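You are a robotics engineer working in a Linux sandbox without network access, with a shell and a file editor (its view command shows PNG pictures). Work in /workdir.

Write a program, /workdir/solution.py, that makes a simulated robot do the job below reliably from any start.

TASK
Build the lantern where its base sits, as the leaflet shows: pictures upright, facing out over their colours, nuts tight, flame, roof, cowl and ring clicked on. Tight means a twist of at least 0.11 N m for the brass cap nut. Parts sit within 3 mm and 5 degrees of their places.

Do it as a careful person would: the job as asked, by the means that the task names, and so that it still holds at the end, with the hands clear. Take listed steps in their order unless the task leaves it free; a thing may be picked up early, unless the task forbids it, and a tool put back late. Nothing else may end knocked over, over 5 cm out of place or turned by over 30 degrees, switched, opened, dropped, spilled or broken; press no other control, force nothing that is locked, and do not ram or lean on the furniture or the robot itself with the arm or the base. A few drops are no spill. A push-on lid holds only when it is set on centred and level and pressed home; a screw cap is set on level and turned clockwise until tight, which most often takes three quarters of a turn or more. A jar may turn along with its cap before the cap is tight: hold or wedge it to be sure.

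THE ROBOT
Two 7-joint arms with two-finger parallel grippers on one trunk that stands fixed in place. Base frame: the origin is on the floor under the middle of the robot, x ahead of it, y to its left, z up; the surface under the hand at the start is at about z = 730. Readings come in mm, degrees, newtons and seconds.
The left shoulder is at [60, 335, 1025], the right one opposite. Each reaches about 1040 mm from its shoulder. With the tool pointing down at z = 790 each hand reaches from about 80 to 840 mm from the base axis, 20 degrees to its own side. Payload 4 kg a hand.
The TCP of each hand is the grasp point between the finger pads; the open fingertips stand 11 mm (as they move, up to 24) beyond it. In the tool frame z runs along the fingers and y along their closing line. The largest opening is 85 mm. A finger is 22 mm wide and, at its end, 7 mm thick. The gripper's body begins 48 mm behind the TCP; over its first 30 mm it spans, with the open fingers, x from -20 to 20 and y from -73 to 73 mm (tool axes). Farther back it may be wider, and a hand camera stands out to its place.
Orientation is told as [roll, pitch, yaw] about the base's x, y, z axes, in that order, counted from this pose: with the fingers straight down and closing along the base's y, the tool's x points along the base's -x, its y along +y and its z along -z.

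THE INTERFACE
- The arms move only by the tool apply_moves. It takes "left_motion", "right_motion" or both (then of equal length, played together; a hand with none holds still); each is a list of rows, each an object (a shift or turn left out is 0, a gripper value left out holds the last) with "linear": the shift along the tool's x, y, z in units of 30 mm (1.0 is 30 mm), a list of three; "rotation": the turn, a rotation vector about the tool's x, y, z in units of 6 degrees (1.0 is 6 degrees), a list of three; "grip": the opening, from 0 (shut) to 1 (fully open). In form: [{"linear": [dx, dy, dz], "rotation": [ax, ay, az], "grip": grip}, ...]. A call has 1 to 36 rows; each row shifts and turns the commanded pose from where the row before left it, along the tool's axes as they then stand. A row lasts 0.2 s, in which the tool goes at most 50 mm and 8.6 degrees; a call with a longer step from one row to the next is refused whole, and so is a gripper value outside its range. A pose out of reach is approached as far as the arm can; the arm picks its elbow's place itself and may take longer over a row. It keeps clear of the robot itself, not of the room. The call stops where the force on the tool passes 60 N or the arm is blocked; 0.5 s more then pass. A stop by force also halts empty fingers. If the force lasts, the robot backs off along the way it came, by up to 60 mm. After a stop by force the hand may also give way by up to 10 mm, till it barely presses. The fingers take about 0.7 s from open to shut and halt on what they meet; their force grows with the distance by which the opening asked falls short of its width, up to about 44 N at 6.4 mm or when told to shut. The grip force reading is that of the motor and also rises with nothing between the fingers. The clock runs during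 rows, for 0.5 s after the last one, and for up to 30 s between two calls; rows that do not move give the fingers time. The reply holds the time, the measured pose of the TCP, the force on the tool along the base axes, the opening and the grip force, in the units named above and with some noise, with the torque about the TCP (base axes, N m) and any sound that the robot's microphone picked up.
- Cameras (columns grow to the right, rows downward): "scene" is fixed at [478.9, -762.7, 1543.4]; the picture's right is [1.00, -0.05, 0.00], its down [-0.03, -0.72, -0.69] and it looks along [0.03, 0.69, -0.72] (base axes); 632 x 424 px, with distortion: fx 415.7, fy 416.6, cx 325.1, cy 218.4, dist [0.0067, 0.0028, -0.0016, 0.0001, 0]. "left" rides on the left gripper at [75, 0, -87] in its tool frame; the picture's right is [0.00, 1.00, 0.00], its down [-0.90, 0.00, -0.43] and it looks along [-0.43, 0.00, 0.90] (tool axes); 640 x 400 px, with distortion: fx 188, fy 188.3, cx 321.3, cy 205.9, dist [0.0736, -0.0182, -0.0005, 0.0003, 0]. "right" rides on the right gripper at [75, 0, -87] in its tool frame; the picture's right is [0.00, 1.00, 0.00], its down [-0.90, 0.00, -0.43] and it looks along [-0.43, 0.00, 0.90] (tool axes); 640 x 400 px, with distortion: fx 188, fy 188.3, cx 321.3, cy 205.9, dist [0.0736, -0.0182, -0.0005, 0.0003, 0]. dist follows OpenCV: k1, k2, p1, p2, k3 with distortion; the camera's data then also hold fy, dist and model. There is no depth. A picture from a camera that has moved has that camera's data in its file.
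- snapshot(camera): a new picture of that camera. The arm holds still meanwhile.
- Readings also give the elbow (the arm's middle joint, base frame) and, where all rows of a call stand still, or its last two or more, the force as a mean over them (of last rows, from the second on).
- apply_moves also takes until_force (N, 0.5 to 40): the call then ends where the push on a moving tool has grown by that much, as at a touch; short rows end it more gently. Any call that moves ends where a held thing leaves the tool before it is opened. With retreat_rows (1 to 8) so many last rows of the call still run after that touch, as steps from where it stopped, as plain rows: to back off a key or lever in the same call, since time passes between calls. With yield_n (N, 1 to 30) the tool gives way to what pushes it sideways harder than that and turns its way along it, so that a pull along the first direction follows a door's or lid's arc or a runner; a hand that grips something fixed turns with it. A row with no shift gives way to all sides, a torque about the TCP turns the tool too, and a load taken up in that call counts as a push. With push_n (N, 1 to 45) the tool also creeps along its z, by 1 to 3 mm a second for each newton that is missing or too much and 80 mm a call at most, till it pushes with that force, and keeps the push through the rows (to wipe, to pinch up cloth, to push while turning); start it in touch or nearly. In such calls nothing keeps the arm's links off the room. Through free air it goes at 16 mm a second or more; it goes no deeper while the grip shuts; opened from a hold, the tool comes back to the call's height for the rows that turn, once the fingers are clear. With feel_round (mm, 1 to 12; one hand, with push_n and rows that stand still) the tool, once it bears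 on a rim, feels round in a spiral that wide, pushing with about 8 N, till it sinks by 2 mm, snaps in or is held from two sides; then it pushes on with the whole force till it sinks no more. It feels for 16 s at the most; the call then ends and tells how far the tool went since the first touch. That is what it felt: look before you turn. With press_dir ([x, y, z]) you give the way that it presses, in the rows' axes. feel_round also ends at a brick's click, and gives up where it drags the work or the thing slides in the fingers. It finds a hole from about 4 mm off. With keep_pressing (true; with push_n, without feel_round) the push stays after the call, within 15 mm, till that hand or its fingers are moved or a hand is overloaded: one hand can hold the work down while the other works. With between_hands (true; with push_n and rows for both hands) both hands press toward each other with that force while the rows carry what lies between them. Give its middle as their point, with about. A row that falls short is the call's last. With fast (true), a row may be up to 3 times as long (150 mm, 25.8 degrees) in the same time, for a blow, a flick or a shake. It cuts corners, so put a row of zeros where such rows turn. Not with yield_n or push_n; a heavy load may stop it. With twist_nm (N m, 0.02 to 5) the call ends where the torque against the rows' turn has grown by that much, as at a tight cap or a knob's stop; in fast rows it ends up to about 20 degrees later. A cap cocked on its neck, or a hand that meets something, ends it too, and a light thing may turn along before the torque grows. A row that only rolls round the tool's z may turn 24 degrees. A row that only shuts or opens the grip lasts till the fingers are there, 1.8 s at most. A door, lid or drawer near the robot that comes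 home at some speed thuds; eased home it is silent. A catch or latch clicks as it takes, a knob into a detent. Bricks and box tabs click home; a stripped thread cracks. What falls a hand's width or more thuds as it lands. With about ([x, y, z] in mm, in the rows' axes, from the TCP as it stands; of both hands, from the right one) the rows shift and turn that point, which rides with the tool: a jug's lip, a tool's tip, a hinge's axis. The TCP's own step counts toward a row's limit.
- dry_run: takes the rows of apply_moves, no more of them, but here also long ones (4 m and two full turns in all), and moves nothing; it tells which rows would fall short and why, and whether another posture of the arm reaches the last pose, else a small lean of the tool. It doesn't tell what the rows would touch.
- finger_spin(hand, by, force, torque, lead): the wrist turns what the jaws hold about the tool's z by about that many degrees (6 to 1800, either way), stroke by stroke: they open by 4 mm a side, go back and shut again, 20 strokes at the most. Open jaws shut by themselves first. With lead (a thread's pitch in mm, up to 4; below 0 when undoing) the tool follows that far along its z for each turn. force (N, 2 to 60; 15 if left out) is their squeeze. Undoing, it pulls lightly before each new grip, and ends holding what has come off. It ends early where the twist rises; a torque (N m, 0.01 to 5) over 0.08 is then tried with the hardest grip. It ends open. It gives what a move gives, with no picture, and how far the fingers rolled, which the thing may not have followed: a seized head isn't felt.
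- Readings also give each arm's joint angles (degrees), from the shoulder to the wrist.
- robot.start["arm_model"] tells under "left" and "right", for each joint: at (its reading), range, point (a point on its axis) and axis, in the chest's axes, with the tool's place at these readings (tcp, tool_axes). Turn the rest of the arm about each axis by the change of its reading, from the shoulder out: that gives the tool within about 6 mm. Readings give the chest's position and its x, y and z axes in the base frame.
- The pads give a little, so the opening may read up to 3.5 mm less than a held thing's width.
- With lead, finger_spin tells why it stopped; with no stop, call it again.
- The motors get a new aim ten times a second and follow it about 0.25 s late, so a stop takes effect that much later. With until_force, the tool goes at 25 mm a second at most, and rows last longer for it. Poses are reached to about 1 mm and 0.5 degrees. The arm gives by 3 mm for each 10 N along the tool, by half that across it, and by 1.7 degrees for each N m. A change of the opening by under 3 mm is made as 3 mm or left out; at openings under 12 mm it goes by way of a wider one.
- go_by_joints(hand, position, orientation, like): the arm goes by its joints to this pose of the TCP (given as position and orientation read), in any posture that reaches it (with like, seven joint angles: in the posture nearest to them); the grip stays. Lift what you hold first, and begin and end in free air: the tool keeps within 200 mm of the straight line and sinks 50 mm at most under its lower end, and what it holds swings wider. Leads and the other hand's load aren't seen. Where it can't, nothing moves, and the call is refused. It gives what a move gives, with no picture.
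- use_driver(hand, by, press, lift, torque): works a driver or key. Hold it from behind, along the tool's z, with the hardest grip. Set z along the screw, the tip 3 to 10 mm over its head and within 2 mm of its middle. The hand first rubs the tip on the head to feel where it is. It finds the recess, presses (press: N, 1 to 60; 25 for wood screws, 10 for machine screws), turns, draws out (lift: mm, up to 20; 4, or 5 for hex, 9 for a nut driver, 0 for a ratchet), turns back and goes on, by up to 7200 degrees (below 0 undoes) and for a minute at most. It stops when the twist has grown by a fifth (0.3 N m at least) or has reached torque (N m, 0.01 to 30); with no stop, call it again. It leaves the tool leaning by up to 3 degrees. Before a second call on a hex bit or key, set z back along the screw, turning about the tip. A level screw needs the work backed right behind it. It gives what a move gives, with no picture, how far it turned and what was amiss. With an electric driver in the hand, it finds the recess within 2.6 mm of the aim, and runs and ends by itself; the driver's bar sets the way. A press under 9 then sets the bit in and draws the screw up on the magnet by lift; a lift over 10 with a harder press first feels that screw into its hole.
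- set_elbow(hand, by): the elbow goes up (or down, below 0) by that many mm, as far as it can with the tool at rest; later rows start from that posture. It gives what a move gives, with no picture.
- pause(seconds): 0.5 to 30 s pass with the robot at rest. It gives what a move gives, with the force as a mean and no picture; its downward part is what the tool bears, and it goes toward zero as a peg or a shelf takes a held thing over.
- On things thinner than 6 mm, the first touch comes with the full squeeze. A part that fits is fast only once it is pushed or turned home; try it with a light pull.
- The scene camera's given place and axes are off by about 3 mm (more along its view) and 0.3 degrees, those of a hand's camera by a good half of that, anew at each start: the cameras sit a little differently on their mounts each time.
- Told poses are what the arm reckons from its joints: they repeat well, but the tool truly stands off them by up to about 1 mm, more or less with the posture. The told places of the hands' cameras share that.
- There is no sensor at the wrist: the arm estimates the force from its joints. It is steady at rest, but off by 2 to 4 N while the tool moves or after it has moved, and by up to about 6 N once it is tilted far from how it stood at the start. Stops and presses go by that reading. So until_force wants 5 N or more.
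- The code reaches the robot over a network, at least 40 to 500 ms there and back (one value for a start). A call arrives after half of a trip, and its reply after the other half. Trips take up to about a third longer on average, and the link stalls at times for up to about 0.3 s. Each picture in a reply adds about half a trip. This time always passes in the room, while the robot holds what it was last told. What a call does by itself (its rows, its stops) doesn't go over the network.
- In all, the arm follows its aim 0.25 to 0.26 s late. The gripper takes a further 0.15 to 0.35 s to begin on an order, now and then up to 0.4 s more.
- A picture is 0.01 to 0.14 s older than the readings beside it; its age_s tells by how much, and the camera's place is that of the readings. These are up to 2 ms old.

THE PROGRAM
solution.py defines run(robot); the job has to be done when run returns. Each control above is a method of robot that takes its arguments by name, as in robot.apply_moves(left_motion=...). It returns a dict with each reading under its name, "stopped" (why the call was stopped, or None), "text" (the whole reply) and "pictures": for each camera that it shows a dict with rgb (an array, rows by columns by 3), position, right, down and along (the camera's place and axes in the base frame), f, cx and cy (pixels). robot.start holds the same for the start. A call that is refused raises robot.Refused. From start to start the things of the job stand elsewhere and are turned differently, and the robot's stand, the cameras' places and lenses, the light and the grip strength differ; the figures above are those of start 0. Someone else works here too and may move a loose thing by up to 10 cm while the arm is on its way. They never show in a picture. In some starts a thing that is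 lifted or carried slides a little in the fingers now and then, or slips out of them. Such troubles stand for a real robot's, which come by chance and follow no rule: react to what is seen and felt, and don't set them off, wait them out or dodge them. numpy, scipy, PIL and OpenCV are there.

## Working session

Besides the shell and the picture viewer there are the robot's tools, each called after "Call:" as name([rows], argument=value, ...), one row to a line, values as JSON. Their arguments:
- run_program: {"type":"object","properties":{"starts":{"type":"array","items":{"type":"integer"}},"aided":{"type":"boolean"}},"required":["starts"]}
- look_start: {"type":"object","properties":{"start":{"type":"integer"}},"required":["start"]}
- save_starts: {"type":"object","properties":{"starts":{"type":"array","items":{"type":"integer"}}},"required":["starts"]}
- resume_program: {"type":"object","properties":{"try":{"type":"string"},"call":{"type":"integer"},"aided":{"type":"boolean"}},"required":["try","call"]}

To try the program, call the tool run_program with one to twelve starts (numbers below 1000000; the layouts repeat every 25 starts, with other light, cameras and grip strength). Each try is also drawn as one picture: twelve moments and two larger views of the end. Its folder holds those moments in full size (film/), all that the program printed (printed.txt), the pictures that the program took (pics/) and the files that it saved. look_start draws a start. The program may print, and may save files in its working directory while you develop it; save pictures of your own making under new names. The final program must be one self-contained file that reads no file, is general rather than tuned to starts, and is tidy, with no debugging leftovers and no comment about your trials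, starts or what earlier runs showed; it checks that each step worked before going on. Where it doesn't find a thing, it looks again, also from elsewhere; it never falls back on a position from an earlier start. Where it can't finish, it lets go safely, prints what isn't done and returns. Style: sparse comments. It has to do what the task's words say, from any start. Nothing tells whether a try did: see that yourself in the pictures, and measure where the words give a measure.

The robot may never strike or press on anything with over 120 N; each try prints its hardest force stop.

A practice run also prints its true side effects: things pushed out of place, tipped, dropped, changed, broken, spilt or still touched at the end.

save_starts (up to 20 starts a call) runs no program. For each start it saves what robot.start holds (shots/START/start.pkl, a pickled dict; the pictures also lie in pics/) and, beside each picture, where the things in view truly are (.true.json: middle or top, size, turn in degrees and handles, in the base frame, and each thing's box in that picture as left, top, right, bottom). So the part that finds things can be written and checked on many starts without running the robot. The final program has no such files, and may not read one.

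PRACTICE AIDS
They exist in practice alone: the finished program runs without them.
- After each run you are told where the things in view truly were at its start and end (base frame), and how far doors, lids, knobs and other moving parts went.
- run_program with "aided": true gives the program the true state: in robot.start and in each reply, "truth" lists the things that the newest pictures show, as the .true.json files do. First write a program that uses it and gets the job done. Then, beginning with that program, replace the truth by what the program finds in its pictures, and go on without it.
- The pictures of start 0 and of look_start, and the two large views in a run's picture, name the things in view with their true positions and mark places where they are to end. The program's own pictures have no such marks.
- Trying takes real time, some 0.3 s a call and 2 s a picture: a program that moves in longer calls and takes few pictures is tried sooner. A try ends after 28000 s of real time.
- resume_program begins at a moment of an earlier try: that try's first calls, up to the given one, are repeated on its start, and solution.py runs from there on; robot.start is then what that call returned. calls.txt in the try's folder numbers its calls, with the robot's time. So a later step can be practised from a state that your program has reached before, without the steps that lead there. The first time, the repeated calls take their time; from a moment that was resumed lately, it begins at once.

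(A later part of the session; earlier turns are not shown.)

```bash
cd /workdir && cat src/c_*.py src/d_*.py
```

```text
# ---------------------------------------------------------------- the kit
# Places are told from the middle of the base's top, with x towards the blue mark.

QUARTERS = [turn(90 * k * Z) for k in range(4)]
TABLE, BOARD = -29.0, -20.0
BOARD_LOW, BOARD_HIGH = np.array([-200.0, -370.0]), np.array([140.0, 370.0])
ROD, ROD_TOP, THREAD, PITCH = 55.0, 136.5, 5.3, 0.8
STRIPE, RACK_HEIGHT, PEG_HEIGHT = 11.6, 20.0, 36.0
PANEL_SIDES = [shift(58 * Z) @ turn(90 * k * Y) @ shift(-58 * Z) for k in range(4)]
CORNERS = [(ROD, -ROD), (ROD, ROD), (-ROD, -ROD), (-ROD, ROD)]


def fourfold(edges):
    points, tangents = join(edges)
    return [(carry(quarter, points), carry(quarter, tangents)) for quarter in QUARTERS]


def outline(corners, step):
    return [line(a, b, step) for a, b in zip(corners, corners[1:])]


def cylinder(radius, low, high, x=0, y=0):
    return Lathe([(0, low), (radius, low), (radius, high), (0, high)], shift(x, y, 0))


class Pinch:
    """Where the fingers find a part `width` wide: along the `span` of each stance's z, every `spin` degrees."""

    def __init__(self, width, span, spin=10, stances=(np.eye(4),), clearance=1.4, cost=0):
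        self.width, self.span, self.stances, self.clearance, self.cost = width, span, stances, clearance, cost
        self.spins = np.array([turn(degrees * Z) for degrees in range(0, 360, spin)])


def edge_pinch(width, skews, cost):
    """A pinch anywhere on a panel's rim; with a skew, one finger can get under a panel that lies."""
    rim = [side @ shift(x, 0, 58 + high - 7) for side, (wide, high) in zip(PANEL_SIDES, [(48, 58), (58, 48)] * 2)
           for x in np.linspace(9 - wide, wide - 9, 5)]
    stances = combined(rim, [turn(skew * X) for skew in skews])
    return Pinch(width, (-7 if any(skews) else -20, 7), 180, stances, 0.5, cost)


class Kind(Shape):
    """A sort of part with its foot at z = 0. It looks the same `folds` times about z and can rest at the `tilts`."""

    def __init__(self, *solids, colour, pinch, tilts, folds=36, pinches_lying=(), plain=(), marks=(), reversible=False):
        super().__init__(*solids, *plain, marks=marks)
        self.colour, self.coloured, self.tilts, self.folds = colour, Shape(*solids), tilts, folds
        self.pinch, self.pinches_lying, self.foot = pinch, pinches_lying or [pinch], self.hulls[0][:, 1].max()
        self.repeats = [turn(360 / folds * k * Z) for k in range(folds)]
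        self.flips = [np.eye(4), shift(2 * self.centre) @ turn(180 * X)][:1 + reversible]


CUP = Kind(Lathe([(0, 0), (24, 0), (24, 23), (19.5, 23), (19.5, 4), (0, 4)]),
           colour='brass', pinch=Pinch(48, (0, 23)), tilts=(0, 90, 180))
BODY = Kind(Lathe([(0, 0), (19, 0), (19, 40), (13.3, 40), (13.3, 4), (0, 4)]),
            colour='cream', pinch=Pinch(38, (0, 40)), tilts=(0, 90, 180))
BATTERY = Kind(cylinder(13, 0, 34.5), plain=[cylinder(13, 34.5, 48.5), cylinder(4, 48, 50)],
               colour='blue', pinch=Pinch(26, (0, 48.5)), tilts=(0, 90))
FLAME = Kind(Lathe([(13.3, 0), (19, 0), (19, 23), (0, 23), (0, 17), (13.3, 17)]),
             plain=[Lathe([(0, 22), (3.2, 22), (3.2, 26), (5.7, 32), (0.6, 47), (0, 47)], smooth=(2, 3, 4))],
             colour='cream', pinch=Pinch(38, (0, 23)), tilts=(0, 90, 128))
POST = Kind(Box((-10, -10, 0), (10, 10, 126), spacing=(1.7, 1.7, 9)),
            marks=[circle(3.1, 126 * Z)] + fourfold(
                outline([(10, 2.3, 126), (6, 2.3, 126), (6, -2.3, 126), (10, -2.3, 126)], 2)
                + [line((10, y, 0), (10, y, 126), 12) for y in (-2.3, 2.3)]),
            colour='wood', pinch=Pinch(20, (100, 126), 90), tilts=(0, 90), folds=4, reversible=True,
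            pinches_lying=[Pinch(20, (100, 126), 90, [shift(-z * Z) for z in (0, 25, 50)]),
                           Pinch(22.5, (100, 126), 90, [shift(-z * Z) @ turn(skew * Z) for z in (0, 25, 50)
                                                        for skew in (-20, 20)], cost=2)])
PANEL = Kind(Box((-48, -1.5, 0), (48, 1.5, 116)), colour='cream', tilts=(0,), folds=1,
             marks=[line((-48, 1.5, z), (48, 1.5, z), 4) for z in (STRIPE, 116 - STRIPE)],
             pinch=Pinch(3, (86, 116), 180, [shift(x * X) for x in (0, -10, 10, -20, 20)]),
             pinches_lying=[edge_pinch(3, [0], 0), edge_pinch(6, [-16, 16], 0.8), edge_pinch(8, [-30, 30], 1.6),
                            edge_pinch(10, [-40, 40], 3)])
FRAME = Kind(Plate((-68, -68, 0), (68, 68, 8), 42), marks=fourfold([circle(3.5, (ROD, ROD, 8))]),
             colour='teal', pinch=Pinch(27, (0, 8), 90, [shift(y * Y) for y in (-54.5, 54.5)]), tilts=(0,), folds=4)
NUT = Kind(Lathe([(2.7, 0), (10.4, 0), (10.4, 13.2), (8.7, 17.3), (5.2, 19.1), (0, 19.7), (0, 11), (2.7, 11)],
                 smooth=(3, 4)),
           colour='brass', pinch=Pinch(20.8, (0, 13)), tilts=(0, 90, 180),
           pinches_lying=[Pinch(20.8, (0, 13)),
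                          Pinch(23.2, (-7, 7), 15, [shift(8 * Z) @ turn(skew * X) for skew in (-40, -18, 18, 40)],
                                cost=1.5)])
ROOF = Kind(Lathe([(0, 0), (41.5, 0), (41.5, 7.5), (52, 7.5), (52, 10), (19, 39.5), (19, 61), (12, 61), (12, 68.5),
                   (0, 68.5)]),
            colour='copper', pinch=Pinch(38, (40, 61)), tilts=(0, 123))
COWL = Kind(Lathe([(12.3, 0), (25, 0), (25, 10), (19.4, 15.5), (9, 19.5), (0, 20), (0, 8), (12.3, 8)], smooth=(3, 4)),
            plain=[cylinder(3.2, 19, 28)], colour='teal', pinch=Pinch(50, (0, 10)), tilts=(0, 141))
RING = Kind(Lathe([(3.4, 0), (8.9, 0), (8.9, 15), (0, 15), (0, 9), (3.4, 9)]),
            Hoop(17.8, 2.1, shift(34 * Z) @ turn(90 * X)), colour='brass', tilts=(0, 100), folds=2,
            pinch=Pinch(4.4, (17, 54), 180),
            pinches_lying=[Pinch(40.4, (29, 37), 180, [turn(90 * Z)], -0.5), Pinch(17.8, (0, 15)),
                           Pinch(54.6, (-3, 3), 180, [shift(26 * Z) @ turn(100 * X) @ turn(90 * Y) @ flip
                                                      for flip in QUARTERS[::2]], -1)])
BOXES = (POST, PANEL, FRAME)

BASE = Shape(Box((-74, -74, BOARD), (74, 74, -8)), Plate((-74, -74, -12), (74, 74, 0), 24.5))
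BASE_BORDERS = join(fourfold([line((59.9, -28, 0.65), (59.9, 28, 0.65), 4)]
                             + [line((63, y, 0.65), (69, y, 0.65), 2) for y in (-31.55, 31.55)]))
BASE_EDGES = join(fourfold([line((74, 38 * s, 0), (74, 70 * s, 0), 4) for s in (-1, 1)]))
RODS = [Shape(cylinder(2.5, -8, ROD_TOP, x, y)) for x, y in CORNERS]
RACK = Shape(*(Box((-40, 2 * side, 0), (40, 14 * side, RACK_HEIGHT)) for side in (-1, 1)))
RACKS = [shift(x, y, BOARD) @ turn(90 * Z) for x in (-100, 5) for y in (190, 305)]
PEG = Shape(cylinder(2.6, 0, PEG_HEIGHT))
PEGS = [shift(100, y, BOARD) for y in (155, 215, 275, 335)]
RAILS = [Shape(Box((x - 6, -370, BOARD), (x + 6, -200, -8))) for x in (30, 80)]
JIG = ([BASE, *RODS, *RAILS, Shape(cylinder(3, BOARD, BOARD + 9, -35, -135))]
       + [Shape(Box((74, -30, BOARD), (83, 30, -8), quarter)) for quarter in QUARTERS])
FLOORS = [Shape(Box((*BOARD_LOW, TABLE), (*BOARD_HIGH, BOARD))), *RAILS, BASE]
MARKS = ('blue', 'magenta', 'green', 'orange')


class Thing:
    def __init__(self, shape, pose=None):
        self.shape, self.pose = shape, pose

    @property
    def centre(self):
        return carry(self.pose, self.shape.centre)

    @property
    def top(self):
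        return carry(self.pose, self.shape.corners)[:, 2].max()

    def hides(self, eye, points, margin):
        return self.shape.hides(local(self.pose, eye), local(self.pose, points), margin)


class Part(Thing):
    """It first meets its mates `entry` above its seat, and ends with its lowest `sunk` out of the fingers' reach.

    A part that clicks has a `knob`: its width, and the height of the shoulder under it that the fingertips press on.
    """

    def __init__(self, name, kind, seat, entry, sunk=0, mates=(), knob=None, stand=None, mark=None):
        super().__init__(kind, stand)
        self.name, self.seat, self.entry, self.sunk = name, seat, entry, sunk
        self.mates, self.knob, self.mark = list(mates), knob, mark
        self.certain = stand is not None
        self.inspected = self.astray = self.placed = self.done = False
        self.origin, self.detours, self.tried = None, 0, []

    @property
    def spot(self):
        return carry(self.pose, self.shape.coloured.centre)

    @property
    def guided(self):
        """Whether it runs down a rod or grooves, which take it the last of the way by themselves."""
        return self.entry > 100

    @contextlib.contextmanager
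    def bound_for(self, stand, pose):
        """Lets a pose in a rack or on a peg take the place of its seat for a while."""
        kept = self.seat, self.entry, self.mates
        self.seat, self.entry, self.mates = pose, stand.entry, [stand]
        try:
            yield
        finally:
            self.seat, self.entry, self.mates = kept


def leaflet(site):
    """The parts in the order of the leaflet's steps."""
    def at(*place):
        return site @ shift(*place)

    cup = Part('candle cup', CUP, at(0, 0, -8), 8, sunk=8)
    body = Part('candle body', BODY, at(0, 0, -4), 19, sunk=19, mates=[cup])
    battery = Part('battery', BATTERY, at(0, 0, 0), 36, sunk=36, mates=[body])
    flame = Part('flame top', FLAME, at(0, 0, 36), 14, mates=[battery, body], knob=(11.4, 23))
    posts = [Part('post', POST, at(*corner, -8), ROD_TOP + 8, stand=site @ peg) for corner, peg in zip(CORNERS, PEGS)]
    panels = []
    for picture, mark in ('flower', 'magenta'), ('wave', 'blue'), ('sun', 'orange'), ('leaf', 'green'):
        seat = site @ QUARTERS[MARKS.index(mark)] @ shift(ROD * X) @ turn(-90 * Z)
        beside = [post for post in posts if apart(post.seat, seat)[0] < 70]
        panels.append(Part(picture + ' panel', PANEL, seat, 118, mates=beside, mark=mark))
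    frame = Part('top frame', FRAME, at(0, 0, 118), ROD_TOP - 118, sunk=-11, stand=at(55, -285, -8))
    nuts = [Part('cap nut', NUT, at(x, y, 126 + THREAD), ROD_TOP - 126 - THREAD, sunk=-4) for x, y in CORNERS]
    roof = Part('roof', ROOF, at(0, 0, 118.5), 7.5, mates=[frame], knob=(24, 61))
    cowl = Part('cowl', COWL, at(0, 0, 179.5), 7.5, mates=[roof], knob=(6.4, 20))
    ring = Part('ring', RING, at(0, 0, 199.5) @ turn(90 * Z), 8, mates=[cowl], knob=(4.4, 15))
    return [cup, body, battery, flame, *posts, *panels, frame, *nuts, roof, cowl, ring]


# ---------------------------------------------------------------- pictures

class View:
    """A picture and the place of its camera; a hand's calibration applies to all its pictures."""

    def __init__(self, picture, arm=None):
        self.rgb, self.arm = picture['rgb'].astype(np.float32), arm
        self.focal = np.array([picture['f'], picture.get('fy', picture['f'])])
        self.middle = np.array([picture['cx'], picture['cy']])
        self.distortion = picture.get('dist', np.zeros(5))
        self.told = shift(picture['position'])
        self.told[:3, :3] = np.transpose([picture['right'], picture['down'], picture['along']])
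        self.offset = np.zeros(3)
        self.free = np.ones(self.rgb.shape[:2], np.float32)
        if arm:
            self.on_tool = inverse(arm.pose) @ shift(arm.bias) @ self.told
            self.free -= self.silhouette([Thing(finger_shape(round(arm.gap)), arm.pose)], 3)

    @property
    def pose(self):
        return shift(self.arm.bias + self.offset) @ self.told @ self.arm.mount if self.arm else self.told

    @property
    def eye(self):
        return self.pose[:3, 3]

    def tint(self):
        """Logarithms of red over green, of green over blue and of green."""
        red, green, blue = cv2.split(np.log(cv2.GaussianBlur(self.rgb, (0, 0), 0.7) + 4))
        return np.dstack([red - green, green - blue, green])

    def grain(self):
        return cv2.GaussianBlur(grain(self.tint), (0, 0), 1) * self.free[..., None]

    def project(self, points, pose=None):
        points = local(self.pose if pose is None else pose, points)
        x, y = np.moveaxis(points[..., :2] / np.maximum(points[..., 2:], 1.0), -1, 0)
        k1, k2, p1, p2, k3 = self.distortion
        r = np.minimum(x * x + y * y, 3.6)
        scale = 1 + r * (k1 + r * (k2 + r * k3)) + 2 * (p1 * np.clip(y, -2, 2) + p2 * np.clip(x, -2, 2))
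        return np.stack([x * scale + p2 * r, y * scale + p1 * r], -1) * self.focal + self.middle

    def rays(self, pixels):
        flat = cv2.undistortPoints((pixels[:, None] - self.middle) / self.focal, np.eye(3), np.array(self.distortion))
        return np.c_[flat[:, 0], np.ones(len(flat))] @ self.pose[:3, :3].T

    def scale(self, point):
        """Pixels to a millimetre at a point."""
        return self.focal[0] / max(local(self.pose, point)[2], 30)

    def shows(self, points):
        return sample(self.free, self.project(points)) > 0.99

    def silhouette(self, things, grow):
        hulls = [self.project(carry(thing.pose, hull)) for thing in things for hull in thing.shape.hulls]
        return cv2.dilate(fill(hulls, self.rgb.shape[:2]), np.ones((2 * grow + 1,) * 2, np.uint8))

    def agreement(self, points, tangents, poses):
        """For each of many poses, how well the picture's edges run along these."""
        scores = np.zeros(len(poses))
        for first in range(0, len(poses) if len(points) else 0, 1000):
            pixels, ahead = (self.project(carry_all(poses[first:first + 1000], p)) for p in (points, points + tangents))
            scores[first:first + 1000] = np.sum(sample(self.grain, pixels) * doubled(unit(ahead - pixels)), (1, 2))
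        return scores


def doubled(tangents):
    x, y = np.moveaxis(tangents, -1, 0)
    return np.stack([y * y - x * x, -2 * x * y], -1)


def grain(tint):
    """The edges' normals with their angles doubled, so that their sense does not count."""
    along_y, along_x = np.gradient(cv2.GaussianBlur(tint, (0, 0), 0.8) * np.float32((2, 2.5, 1)), axis=(0, 1))
    xx, xy, yy = (np.sum(a * b, 2) for a, b in [(along_x, along_x), (along_x, along_y), (along_y, along_y)])
    return np.dstack([xx - yy, 2 * xy]) / (cv2.dilate(xx + yy, None) + 0.0006)[..., None]


def sample(image, pixels, method=cv2.INTER_LINEAR):
    grid = np.clip(pixels, -9, 9999).astype(np.float32).reshape(len(pixels), -1, 2)
    return cv2.remap(image, grid, None, method).reshape(pixels.shape[:-1] + image.shape[2:])


def fill(hulls, size):
    mask = np.zeros(size, np.float32)
    for hull in hulls:
        corners = np.round(np.clip(hull, -9999, 9999) * 8).astype(np.int32)
        cv2.fillConvexPoly(mask, cv2.convexHull(corners), 1.0, shift=3)
    return mask


def plane(low, high, step, height):
    """Grid of points on a level plane, with x along its rows."""
    x, y = np.meshgrid(*(np.arange(a, b + step / 2, step) for a, b in zip(low, high)))
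    return np.stack([x, y, np.full(x.shape, float(height))], -1)


# ---------------------------------------------------------------- fitting edges

def steps(profiles):
    return norm(ndimage.gaussian_filter1d(profiles, 1.5, axis=1, order=1), axis=2) * 2


def ridges(profiles):
    return -ndimage.gaussian_filter1d(profiles.min(2), 2, axis=1, order=2) * 4


def search(view, pixels, tangents, reach, response):
    """Offset across each edge point to the likeliest edge within reach, and that edge's strength."""
    normals = tangents[:, ::-1] * (-1, 1)
    offsets = np.arange(-np.ceil(reach) - 3, np.ceil(reach) + 3.1, 0.5)
    across = pixels[:, None] + offsets[:, None] * normals[:, None]
    strength = response(sum(sample(view.rgb, across + k * tangents[:, None], cv2.INTER_CUBIC) for k in (-1, 0, 1)) / 3)
    left, here, right = strength[:, :-2], strength[:, 1:-1], strength[:, 2:]
    found = offsets[1:-1] + 0.25 * (left - right) / np.minimum(left - 2 * here + right, -1e-6)
    peaks = np.where((here >= left) & (here > right) & (here > 2.5) & (np.abs(found) <= reach), here, 0)
    best = np.arange(len(pixels)), np.argmax(np.sqrt(peaks) / (1 + (found / reach) ** 2), axis=1)
    return normals, np.where(peaks[best] > 0, found[best], 0), peaks[best]


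def solve_edges(tracks, spread, reaches, trust):
    """Parameters that lay the tracked edges on those pictured, and how well the pictures bear them out.

    A track holds a view, points, tangents, a response, the pixels to a millimetre
    and a function from the parameters and points to pixels.
    """
    values, prior = np.zeros(len(spread)), np.diag(np.square(1 / np.asarray(spread, float)))
    support = [0.0]
    for reach in reaches:
        hessian, gradient, support = prior.copy(), -prior @ values, []
        for view, points, tangents, response, scale, project in tracks:
            pixels, span = project(values, points), max(1.5, reach * scale)
            along = unit(project(values, points + 0.1 * tangents) - pixels)
            normals, misses, strengths = search(view, pixels, along, span, response)
            slopes = np.transpose([np.sum((project(values + step, points) - pixels) * normals, 1) / 0.01
                                   for step in 0.01 * np.eye(len(values))])
            clear = strengths / (strengths + 4)
            weights = clear / (1 + (3.5 * misses / span) ** 2) * trust / max(len(points), 40)
            hessian += slopes.T @ (slopes * weights[:, None])
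            gradient += slopes.T @ (misses * weights)
            support += list(clear / (1 + (misses / max(0.6, 0.4 * scale)) ** 2))
        values += np.linalg.solve(hessian, gradient)
    return values, np.sum(support) / (len(support) + 10)


def unscreened(view, points, screens):
    shown = view.shows(points)
    for screen in screens:
        shown[shown] = ~screen.hides(view.eye, points[shown], 0.3)
    return shown


def visible_edges(view, shape, pose, others=()):
    eye = local(pose, view.eye)
    points, tangents = shape.contour(eye)
    shown = unscreened(view, carry(pose, points), others) & (shape.distance(points) > -0.2)
    shown[shown] = ~shape.hides(eye, points[shown], -0.15)
    return points[shown], tangents[shown]


def fit(shape, pose, views, spread, reach=3.0, frame=None, others=()):
    """Refines a pose by the shape's edges; `spread` is its doubt along and about the axes of `frame`."""
    frame = shift(carry(pose, shape.centre)) if frame is None else frame
    start = inverse(frame) @ pose

    def moved(values):
        return frame @ nudge(values) @ start

    tracks = []
    for view in views:
        points, tangents = visible_edges(view, shape, pose, others)
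        if len(points) > 5:
            tracks.append((view, points, tangents, steps, view.scale(carry(pose, points.mean(0))),
                           lambda values, points, view=view: view.project(carry(moved(values), points))))
    values, support = solve_edges(tracks, spread, np.geomspace(reach, 0.8, 7), 100)
    return moved(values), support


def colouring(kind, pose, views, others):
    """How far the pixels that the part would cover at this pose have its colour."""
    points = carry(pose, kind.coloured.points[::1 + len(kind.coloured.points) // 150])
    tints = [sample(view.tint, view.project(points))[unscreened(view, points, others)] - view.arm.grey
             for view in views]
    return np.sum(np.minimum(likeness(kind.colour, np.vstack(tints)), 1)) / (sum(map(len, tints)) + 1)


def shortlist(shape, poses, scores, count, gap):
    """The best poses that differ by more than `gap` somewhere on the shape."""
    corners = carry_all(poses, shape.centre + shape.half * [(1, 1, 1), (1, -1, -1), (-1, 1, -1)])
    chosen, scores = [], np.array(scores, float)
    for _ in range(count):
        best = np.argmax(scores)
        chosen.append(poses[best])
        scores[norm(corners - corners[best], axis=2).max(1) <= gap] = -np.inf
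    return chosen


def best_fit(kind, guesses, views, others, frame=None):
    """Pose and support for the best of the guesses; each has a pose, a spread and a handicap."""
    results = []
    for guess, spread, handicap in guesses:
        pose, support = fit(kind, guess, views, spread, 3.5, frame, others)
        results.append((support + 0.3 * colouring(kind, pose, views, others) - handicap, pose, support))
    return max(results, key=lambda result: result[0])[1:]


@functools.lru_cache(None)
def slides(kind):
    """The ways in which a part can slide and pivot between the pads; only the frame is heavy enough to droop."""
    size = min(kind.radius / 75, 1)
    sideways = [shift(x * X) for x in multiples(-0.6 * kind.half[0], 0.6 * kind.half[0], 1.3 + size)]
    drops = [shift(z * Z) for z in multiples(-30 * np.sqrt(size), 10 * size, 1.3 + size / 2)]
    pivots = [turn(tilt * Y) for tilt in multiples(-45, 45, 2 / size)]
    sags = multiples(-12, 12, 2) if kind is FRAME else [0]
    droops = [turn((sag, tilt, 0)) for sag in sags for tilt in multiples(-12, 12, 2 / size)]
    return np.array(drops), combined(sideways, drops, pivots), combined(drops, droops)


def fit_held(kind, pose, views, others, pads):
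    """The pose of a held part, which may have slid from the one expected."""
    firm, loose = (1, 0.3, 0.3, 0.2, 0.4, 0.3), (1.5, 0.3, 1.5, 0.2, 1.5, 0.3)
    guesses = [(pose, firm, 0), (pose, loose, 0.03)]
    edges = [[rows[::1 + len(rows) // 80] for rows in visible_edges(view, kind, pose, others)] for view in views]
    for family in slides(kind):
        poses = pads @ family @ inverse(pads) @ pose
        scores = sum(view.agreement(*seen, poses) for view, seen in zip(views, edges))
        guesses += [(guess, loose, 0.08) for guess in shortlist(kind, poses, scores, int(np.log(len(poses))) + 1, 3)]
    return best_fit(kind, guesses, views, others, pads)[0]


def straight_edges(views, spot, within, heights):
    """The clearest straight edges round the spot, as middles and spans, placed in space by the other views."""
    found, ticks = [], line(-X / 2, X / 2, 0.1)
    for view in views:
        brightness = np.uint8(np.clip(view.tint[..., 2] * 80 - 195, 0, 255))
        segments = cv2.createLineSegmentDetector(quant=1).detect(brightness)[0]
        for rays in view.rays(segments.reshape(-1, 2)).reshape(-1, 2, 3):
            a, b = (view.eye + np.outer((heights - view.eye[2]) / min(ray[2], -0.01), ray) for ray in rays)
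            middles, spans = ((b + sign * a[:, None]).reshape(-1, 3) for sign in (1, -1))
            likely = (np.abs(norm(spans, axis=1) - 85) < 55) & (norm((middles / 2 - spot)[:, :2], axis=1) < within)
            if angle(*rays) > 5 and likely.any():
                edges = np.zeros((likely.sum(), 4, 4))
                edges[:, :3, 0], edges[:, :3, 3] = spans[likely], middles[likely] / 2
                scores = sum(other.agreement(*ticks, edges) for other in views)
                found.append((scores.max() + angle(*rays) / 4, edges[scores.argmax(), :3, ::-3].T))
    return [edge for _, edge in heapq.nlargest(80, found, key=lambda entry: entry[0])]


def poses_along(kind, middle, span):
    """Poses of a box that has this stretch on one of its long edges."""
    poses = [np.zeros((0, 4, 4))]
    for axis in X, Z:
        reach, play = kind.half * (1 - axis), kind.half @ axis - norm(span) / 2 + 3
        if play > 0:
            rolls = [turn(roll * axis) for roll in np.arange(0, 360, 90 / norm(reach))]
            shifts = [shift(slide * axis - reach - kind.centre) for slide in multiples(-play, play, 2.5)]
            poses.append(combined([shift(middle) @ turn(swing(axis, span))], rolls, shifts))
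    return np.vstack(poses)


def calibrate(views, site):
    """Mount error of a hand's camera and the base's pose as that hand finds it."""
    on_tool = np.mean([view.on_tool for view in views], 0)

    def placed(values):
        return shift(values[6:9]) @ site @ turn(values[9] * Z)

    tracks = []
    for view in views:
        tracks.append((view, *PAD_EDGES, steps, 1.2,
                       lambda values, points, view=view: view.project(points, on_tool @ nudge(values[:6]))))
        for (points, tangents), response in (BASE_BORDERS, ridges), (BASE_EDGES, steps):
            shown = view.shows(carry(site, points))
            if shown.any():
                tracks.append((view, points[shown], tangents[shown], response, view.scale(site[:3, 3]),
                               lambda values, points, view=view:
                               view.project(carry(placed(values), points), view.told @ nudge(values[:6]))))
    spread, reaches = [2, 2, 3, 0.2, 0.2, 0.2, 9, 9, 9, 5], [7, 6, 6, 5, 5, 4, 3, 2, 1, 1, 1]
    values, support = solve_edges(tracks, spread, reaches, 100)
    return nudge(values[:6]), placed(values), support
```

```bash
cd /workdir && cat src/e_*.py
```

```text
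# ---------------------------------------------------------------- finding things

PAPER_TINT = (0, 0.07, 0)
FACE = carry(turn(90 * X), plane((-42, 4), (42, 112), 4, -1.8).reshape(-1, 3))


def ramp(values, low, high):
    return np.clip((values - low) / (high - low), 0, 1)


def likeness(colour, tint):
    """How much each pixel looks like a colour, from its tint against the board's grey."""
    red, yellow, light = np.moveaxis(tint, -1, 0)
    return {'brass': lambda: ramp(yellow, 0.3, 0.6) * ramp(yellow - 1.3 * red, 0, 0.15),
            'copper': lambda: ramp(red, 0.3, 0.45) * ramp(yellow, 0.1, 0.3) * ramp(1.5 * red - yellow, 0, 0.15),
            'cream': lambda: (2 * ramp(yellow + 0.3 * red + 0.15 * np.clip(light, -0.5, 0.2), 0, 0.2)
                              * ramp(-yellow, -0.55, -0.35)),
            'wood': lambda: ramp(yellow, 0.15, 0.3) * ramp(red, 0.1, 0.2),
            'teal': lambda: ramp(-red, 0.15, 0.4) * ramp(-np.abs(yellow), -0.35, -0.2),
            'blue': lambda: ramp(-yellow, 0.1, 0.35) * ramp(-red, -0.3, -0.1),
            'magenta': lambda: ramp(red, 0.2, 0.5) * ramp(-yellow, 0, 0.25),
            'green': lambda: ramp(-red, 0.05, 0.25) * ramp(yellow, 0.15, 0.35),
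            'orange': lambda: ramp(red, 0.15, 0.35) * ramp(yellow, 0.45, 0.7)}[colour]().astype(np.float32)


def correlate(image, template):
    return cv2.matchTemplate(image, template, cv2.TM_CCORR)


def peak(scores):
    return np.unravel_index(np.argmax(scores), scores.shape)


def find_base(views, height):
    """Rough pose of the base from the four coloured marks round its teal top, or None."""
    step, best = 3.0, (0.4, None)
    grid = plane((300, -650), (1000, 650), step, height)
    around = plane((-84, -84), (84, 84), step, 0)
    for view in views:
        tint, seen = sample(view.tint, view.project(grid)), view.shows(grid)
        if seen.sum() < 2000:
            continue
        tint -= np.median(tint[seen], 0)
        layers = [likeness(colour, tint) * seen for colour in MARKS + ('teal',)]
        for yaw in range(0, 360, 3):
            areas = [(np.abs(local(side, around) - 66 * X) < (5, 30, 1)).all(2) for side in turn(yaw * Z) @ QUARTERS]
            areas.append(norm(around, axis=2) < 56)
            scores = sum(correlate(layer, np.float32(area / area.sum())) for layer, area in zip(layers, areas)) / 5
            scores *= 1 if view.arm else 0.7
            if scores.max() > best[0]:
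                best = scores.max(), shift(grid[peak(scores)] + (84, 84, 0)) @ turn(yaw * Z)
    return best[1]


class Patch:
    """A view laid flat on a level grid, without the pixels that known things explain."""

    def __init__(self, view, grid, known):
        self.view, self.grid, self.step = view, grid, grid[0, 1, 0] - grid[0, 0, 0]
        pixels = view.project(grid)
        self.tint = sample(view.tint, pixels) - np.float32(view.arm.grey)
        self.valid = np.float32(sample(view.free * (1 - view.silhouette(known, 1)), pixels) > 0.99)
        self.grain = grain(self.tint) * self.valid[..., None]

    def flatten(self, points):
        eye, origin = self.view.eye, self.grid[0, 0]
        flat = eye + (points - eye) * (origin[2] - eye[2]) / np.minimum(points[:, 2:] - eye[2], -1)
        return (flat - origin)[:, :2] / self.step

    def contrast(self, colour, inside, band):
        """For each shift: the colour inside an outline less that round it, and the share of it in sight."""
        layer = likeness(colour, self.tint) * self.valid
        areas = [area / (area.sum() + 1) for area in (inside, band)]
        shares = [correlate(self.valid, area) for area in areas]
        means = [correlate(layer, area) / (share + 0.02) for area, share in zip(areas, shares)]
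        share = np.maximum(shares[0] * shares[1], 0)
        return np.tanh(means[0] - means[1]) * share, share

    def match(self, kind, pose, play):
        """How well the part at this pose explains the patch, for each shift by up to `play` cells."""
        size = np.subtract(self.valid.shape, 2 * play)
        whole, inside = (fill([self.flatten(carry(pose, hull)) - play for hull in shape.hulls], size)
                         for shape in (kind, kind.coloured))
        contrast, share = self.contrast(kind.colour, inside, cv2.dilate(whole, None, iterations=3) - whole)
        points, tangents = visible_edges(self.view, kind, pose)
        cells = self.flatten(carry(pose, points))
        columns, rows = np.clip(np.round(cells - play), 0, size[::-1] - 1).astype(int).T
        template = np.zeros((*size, 2), np.float32)
        template[rows, columns] = doubled(unit(self.flatten(carry(pose, points + tangents)) - cells))
        edges = correlate(self.grain, template) / (norm(template, axis=2).sum() + 15)
        return contrast + 2 * edges * np.sqrt(share), share


def disc(radius, size):
    return np.float32(norm(plane((-size, -size), (size, size), 1, 0), axis=2) <= radius)


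def pooled(results):
    scores, shares = np.sum(results, 0)
    return scores / (shares + 0.25)


class Scene:
    """What is known to stand where."""

    def __init__(self, site):
        self.site = site
        self.stands = [Part('stand', shape, pose, 2 * shape.half[2], stand=pose)
                       for shape, poses in [(RACK, RACKS), (PEG, PEGS)] for pose in site @ poses]
        self.jig = [Thing(shape, site) for shape in JIG] + self.stands
        self.parts = leaflet(site)
        self.depth = BOARD_HIGH[0] + 30

    def known(self, without=None, near=None, within=0):
        things = [thing for thing in self.jig + self.parts if thing is not without and thing.pose is not None]
        return [t for t in things if near is None or norm(t.centre - near) < within + t.shape.radius]

    def floor(self, points, grow=0):
        (x, y, _), height = np.moveaxis(local(self.site, points), -1, 0), TABLE
        for top in FLOORS:
            over = (abs(x - top.centre[0]) < top.half[0] + grow) & (abs(y - top.centre[1]) < top.half[1] + grow)
            height = np.where(over, top.centre[2] + top.half[2], height)
        return self.site[2, 3] + height

    def laid(self, kind, attitude, spot, floor=None):
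        """Pose of a part with its middle over the spot, lowered till it touches."""
        pose = shift(spot) @ attitude @ shift(-kind.coloured.centre)
        points = carry(pose, kind.points)
        return shift(np.max((self.floor(points) if floor is None else floor) - points[:, 2]) * Z) @ pose

    def shelves(self, part):
        """The things that a part which has been handled may have come to lie on."""
        return [thing for thing in self.known(part) if thing.shape in (BASE, FRAME) and part.origin is not None]

    def sightings(self, part, views, count):
        """Spots where the views agree on a blob of the part's colour and size."""
        kind, step, found = part.shape, 3.0, []
        radius = kind.foot / step
        size = int(radius) + 7
        hole = disc(0.6 * radius, size) * (kind is FRAME)
        inside, band = disc(0.8 * radius, size) - hole, disc(size, size) - disc(1.2 * radius + 1, size) + hole
        areas = [(self.site[:3, 3] + (-15, -60, height), (275, 560), None) for height in (TABLE, BOARD)]
        areas += [(np.r_[shelf.centre[:2], shelf.top], 70 + step * size, shelf) for shelf in self.shelves(part)]
        for middle, half, shelf in areas:
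            grid = plane(middle[:2] - half, middle[:2] + half, step, middle[2] + min(kind.foot, 12))
            patches = (Patch(view, grid, self.known(shelf)) for view in views)
            scores = pooled([patch.contrast(kind.colour, inside, band) for patch in patches])
            tops = (scores == cv2.dilate(scores, np.ones((7, 7)))) & (scores > 0.12)
            found += zip(scores[tops], grid[size:-size, size:-size][tops])
        spots = []
        for _, spot in sorted(found, key=lambda sighting: -sighting[0]):
            if all(norm((spot - other)[:2]) > 15 for other in spots):
                spots.append(spot)
        return spots[:count]

    def recognise(self, part, views, spot, thorough=False):
        """Best score and pose for the part lying about at the spot; if thorough, it may lean on something."""
        kind, step = part.shape, 0.8 if part.shape is NUT else 1.3
        floors = set(self.floor(join(circle(share * kind.radius + 3, spot) for share in (0.5, 1))[0]))
        beneath = [shelf for shelf in self.shelves(part)
                   if np.abs(local(shelf.pose, spot)[:2]).max() < 72 and 0 < spot[2] - shelf.top < 50]
        floors = {round(height, 1) for height in [*floors, *(shelf.top for shelf in beneath)]}
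        play = int(max(20, kind.radius - kind.foot) / step)
        stances = list(itertools.product(kind.tilts, floors))
        if thorough:
            stances += [(tilt, None) for tilt in range(22, 170, 22)]
        if norm((spot - part.seat[:3, 3])[:2]) < 10:
            stances += [(0, pose[2, 3]) for pose in (part.seat, part.pose) if pose is not None]
        half = step * (play + int(1.7 * kind.radius / step) + 6)
        known, grid = self.known(part, spot, 250), plane(spot[:2] - half, spot[:2] + half, step, spot[2])
        screens = [thing for thing in known if all(thing.top > shelf.top + 1 for shelf in beneath)]
        patches = [Patch(view, grid, screens) for view in views]
        guesses = []
        for tilt, floor in stances:
            tried, stride = [], 24 if not floor else 15 if kind.radius < 30 else 8
            for yaw in range(0, 360 if tilt % 180 else 360 // kind.folds, stride):
                pose = self.laid(kind, turn(yaw * Z) @ turn(tilt * X), spot, floor)
                scores = pooled([patch.match(kind, pose, play) for patch in patches])
                row, column = np.subtract(peak(scores), play)
                tried.append((scores.max(), bool(floor), shift(step * column, step * row, 0) @ pose))
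            guesses += [b for a, b, c in zip(tried[-1:] + tried, tried, tried[1:] + tried) if b[0] >= max(a[0], c[0])]
        results = []
        for _, resting, pose in sorted(guesses, key=lambda guess: -guess[0] - 0.15 * guess[1])[:10 if thorough else 4]:
            for steady in {resting, len(floors) == 1 and not thorough}:
                spread = (3, 3, 0.4, 0.7, 0.7, 10) if steady else (3, 3, 3, 10, 10, 10)
                refined = pose
                for reach in (3, 1.5) if steady else (4, 3, 1.5):
                    refined, support = fit(kind, refined, views, spread, reach, others=known)
                score = pooled([patch.match(kind, refined, 1) for patch in patches]).max()
                overturned = refined[2, 2] < -0.7 and kind in (CUP, BODY)
                corners = carry(refined, kind.corners)
                buried = np.max(self.floor(corners, -2) - corners[:, 2]) > 4 and apart(refined, part.seat)[0] > 8
                results.append((score / 4 + support / 2 + 0.03 * steady - 0.15 * (overturned or buried), refined))
        return max(results, key=lambda result: result[0])

    def trace(self, part, views, within):
        """Best score and pose for a box-shaped part that leans or lies anyhow near its last known pose."""
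        kind, known, found = part.shape, self.known(part, part.centre, 350), [(part.pose, np.inf)]
        edges = Box(-kind.half, kind.half, shift(kind.centre), 2 * np.sqrt(kind.half)).contour(None)
        padded = Shape(Box(-kind.half - 5, kind.half + 5, shift(kind.centre)))
        twins = [Thing(padded, thing.pose) for thing in known if thing.shape is kind]
        for edge in straight_edges(views, part.centre, within + 50, self.site[2, 3] + np.arange(TABLE - 2, 150, 1.5)):
            poses = poses_along(kind, *edge)
            corners = carry_all(poses, kind.corners)
            lowest, middles = np.min(corners[..., 2] - self.floor(corners, -2), 1), corners.mean(1)
            possible = (lowest > -4) & (lowest < 40) & (norm((middles - part.centre)[:, :2], axis=1) < within)
            for twin in twins:
                possible &= padded.distance(local(twin.pose, middles)) > 2
            scores = sum(view.agreement(*edges, poses[possible]) for view in views)
            found += heapq.nlargest(8, zip(poses[possible], scores), key=lambda entry: entry[1])
        poses = shortlist(kind, *map(np.array, zip(*found)), 30, 6)
        for _ in range(3):
            best, support = best_fit(kind, [(pose, (3, 3, 3, 5, 5, 5), 0) for pose in poses], views, known + twins)
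            best = self.orient(part, best, views) if part.mark else best
            poses = [best @ shift(z * Z) @ turn(roll * Z) for z in (-10, -5, 0, 5, 10) for roll in (-25, 0, 25)]
        return support, best

    def orient(self, panel, pose, views):
        """Of the poses that give a panel this outline, the one that its picture and its last known pose bear out."""
        known = self.known(panel, carry(pose, PANEL.centre), 200)

        def worth(option):
            points, total = carry(option, FACE), -apart(option, panel.pose)[1]
            for view in views:
                facing, shown = unit(local(option, view.eye) - PANEL.centre)[1], unscreened(view, points, known)
                ink = likeness(panel.mark, sample(view.tint, view.project(points)) - view.arm.grey - PAPER_TINT)
                total += 30 * facing * np.sum(ink[shown] - 0.05)
                if panel.mark == 'green' and facing > 0.3:  # only the leaf is broader at its foot
                    total += 20 * np.sum((ink * np.sign(PANEL.centre - FACE)[:, 2])[shown & shown[::-1]])
            return total
        return max(combined([pose], QUARTERS[::2], PANEL_SIDES[::2]), key=worth)

    def examine(self, part, views):
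        """Best score and pose for a part near its last known pose, with as much effort as that takes."""
        score, pose = (0, None) if part.shape is PANEL else self.recognise(part, views, part.spot)
        if score > 0.62:
            return score, pose
        if part.shape in BOXES:
            return max((score - 0.12, pose), self.trace(part, views, 60), key=lambda result: result[0])
        spot = carry(pose, part.shape.coloured.centre) if score > 0.35 else part.spot
        leaning = self.recognise(part, views, spot, True)
        return leaning if leaning[0] > score + 0.03 else (score, pose)

    def clearest(self, views, spot, count):
        probes, known = circle(14, spot, 9)[0], self.known(None, spot, 250)

        def worth(view):
            unhidden = view.shows(probes) & (sample(view.silhouette(known, 0), view.project(probes)) < 0.5)
            return np.mean(unhidden) ** 2 / norm(view.eye - spot)
        return sorted(views, key=worth)[-count:]

    def discover(self, parts, views):
        """Gives the parts, all of one kind and unplaced, the likeliest poses that the views offer."""
        kind, results = parts[0].shape, []

        def free(spot, poses):
            return all(norm((carry(pose, kind.centre) - spot)[:2]) > kind.radius + 3 for pose in poses)

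        for spot in self.sightings(parts[0], views, len(parts) + 7):
            certain = [pose for score, pose in results if score > 0.6]
            if len(certain) < len(parts) and free(spot, certain):
                results.append(self.recognise(parts[0], self.clearest(views, spot, 3), spot))
        chosen = []
        for score, pose in sorted(results, key=lambda result: -result[0]):
            if score > 0.42 and free(carry(pose, kind.centre), chosen):
                chosen.append(pose)
        for part, pose in zip(parts, chosen):
            part.pose = pose
            self.depth = max(self.depth, local(self.site, part.centre)[0] + kind.radius + 20)

    def sort_panels(self, views):
        """Tells by their colours which panel stands in which rack and which way it faces, and whether that is plain."""
        panels = [part for part in self.parts if part.mark]
        screens = [Thing(PANEL, rack) for rack in RACKS]
        face, evidence = FACE[FACE[:, 2] > 22], {}
        for (index, rack), flip in itertools.product(enumerate(RACKS), QUARTERS[::2]):
            points, tints = carry(self.site @ rack @ flip, face), [np.zeros((200, 3))]
            for view in views:
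                eye, flat = local(self.site, view.eye), local(self.site, points)
                if unit(local(rack @ flip, eye) - PANEL.centre)[1] > 0.2:
                    shown = view.shows(points) & ~np.any([screen.hides(eye, flat, -0.1) for screen in screens], 0)
                    tints.append(sample(view.tint, view.project(points))[shown] - view.arm.grey - PAPER_TINT)
            for panel in panels:
                amount = likeness(panel.mark, np.vstack(tints)).mean()
                if amount >= evidence.get((panel, index), (0,))[0]:
                    evidence[panel, index] = amount, self.site @ rack @ flip
        order = max(itertools.permutations(range(4)), key=lambda order: sum(evidence[k][0] for k in zip(panels, order)))
        for panel, index in zip(panels, order):
            amount, panel.pose = evidence[panel, index]
            panel.certain = amount > 0.012
        return all(panel.certain for panel in panels)

    def anchor(self, view, mates, screens):
        """Takes the arm's error out of a view, by the base, its rods, the frame once it is on and the mates."""
        screens = [thing for thing in screens if thing.shape is not BASE]
        frame = [part for part in self.parts if part.shape is FRAME and part.done and part not in mates]
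        edges = []
        for (points, tangents), response in (BASE_BORDERS, ridges), (BASE_EDGES, steps):
            shown = unscreened(view, carry(self.site, points), screens)
            edges.append((self.site, points[shown], tangents[shown], response))
        for thing in mates + frame + [thing for thing in self.jig if thing.shape in RODS]:
            others = [screen for screen in screens if screen is not thing]
            edges.append((thing.pose, *visible_edges(view, thing.shape, thing.pose, others), steps))
        tracks = [(view, carry(pose, points), tangents @ pose[:3, :3].T, response,
                   view.scale(carry(pose, points.mean(0))), lambda values, points: view.project(points - values))
                  for pose, points, tangents, response in edges if len(points) > 5]
        view.offset = solve_edges(tracks, [1.0] * 3, [4, 4, 3, 2, 1.5, 1, 1], 60)[0]
```

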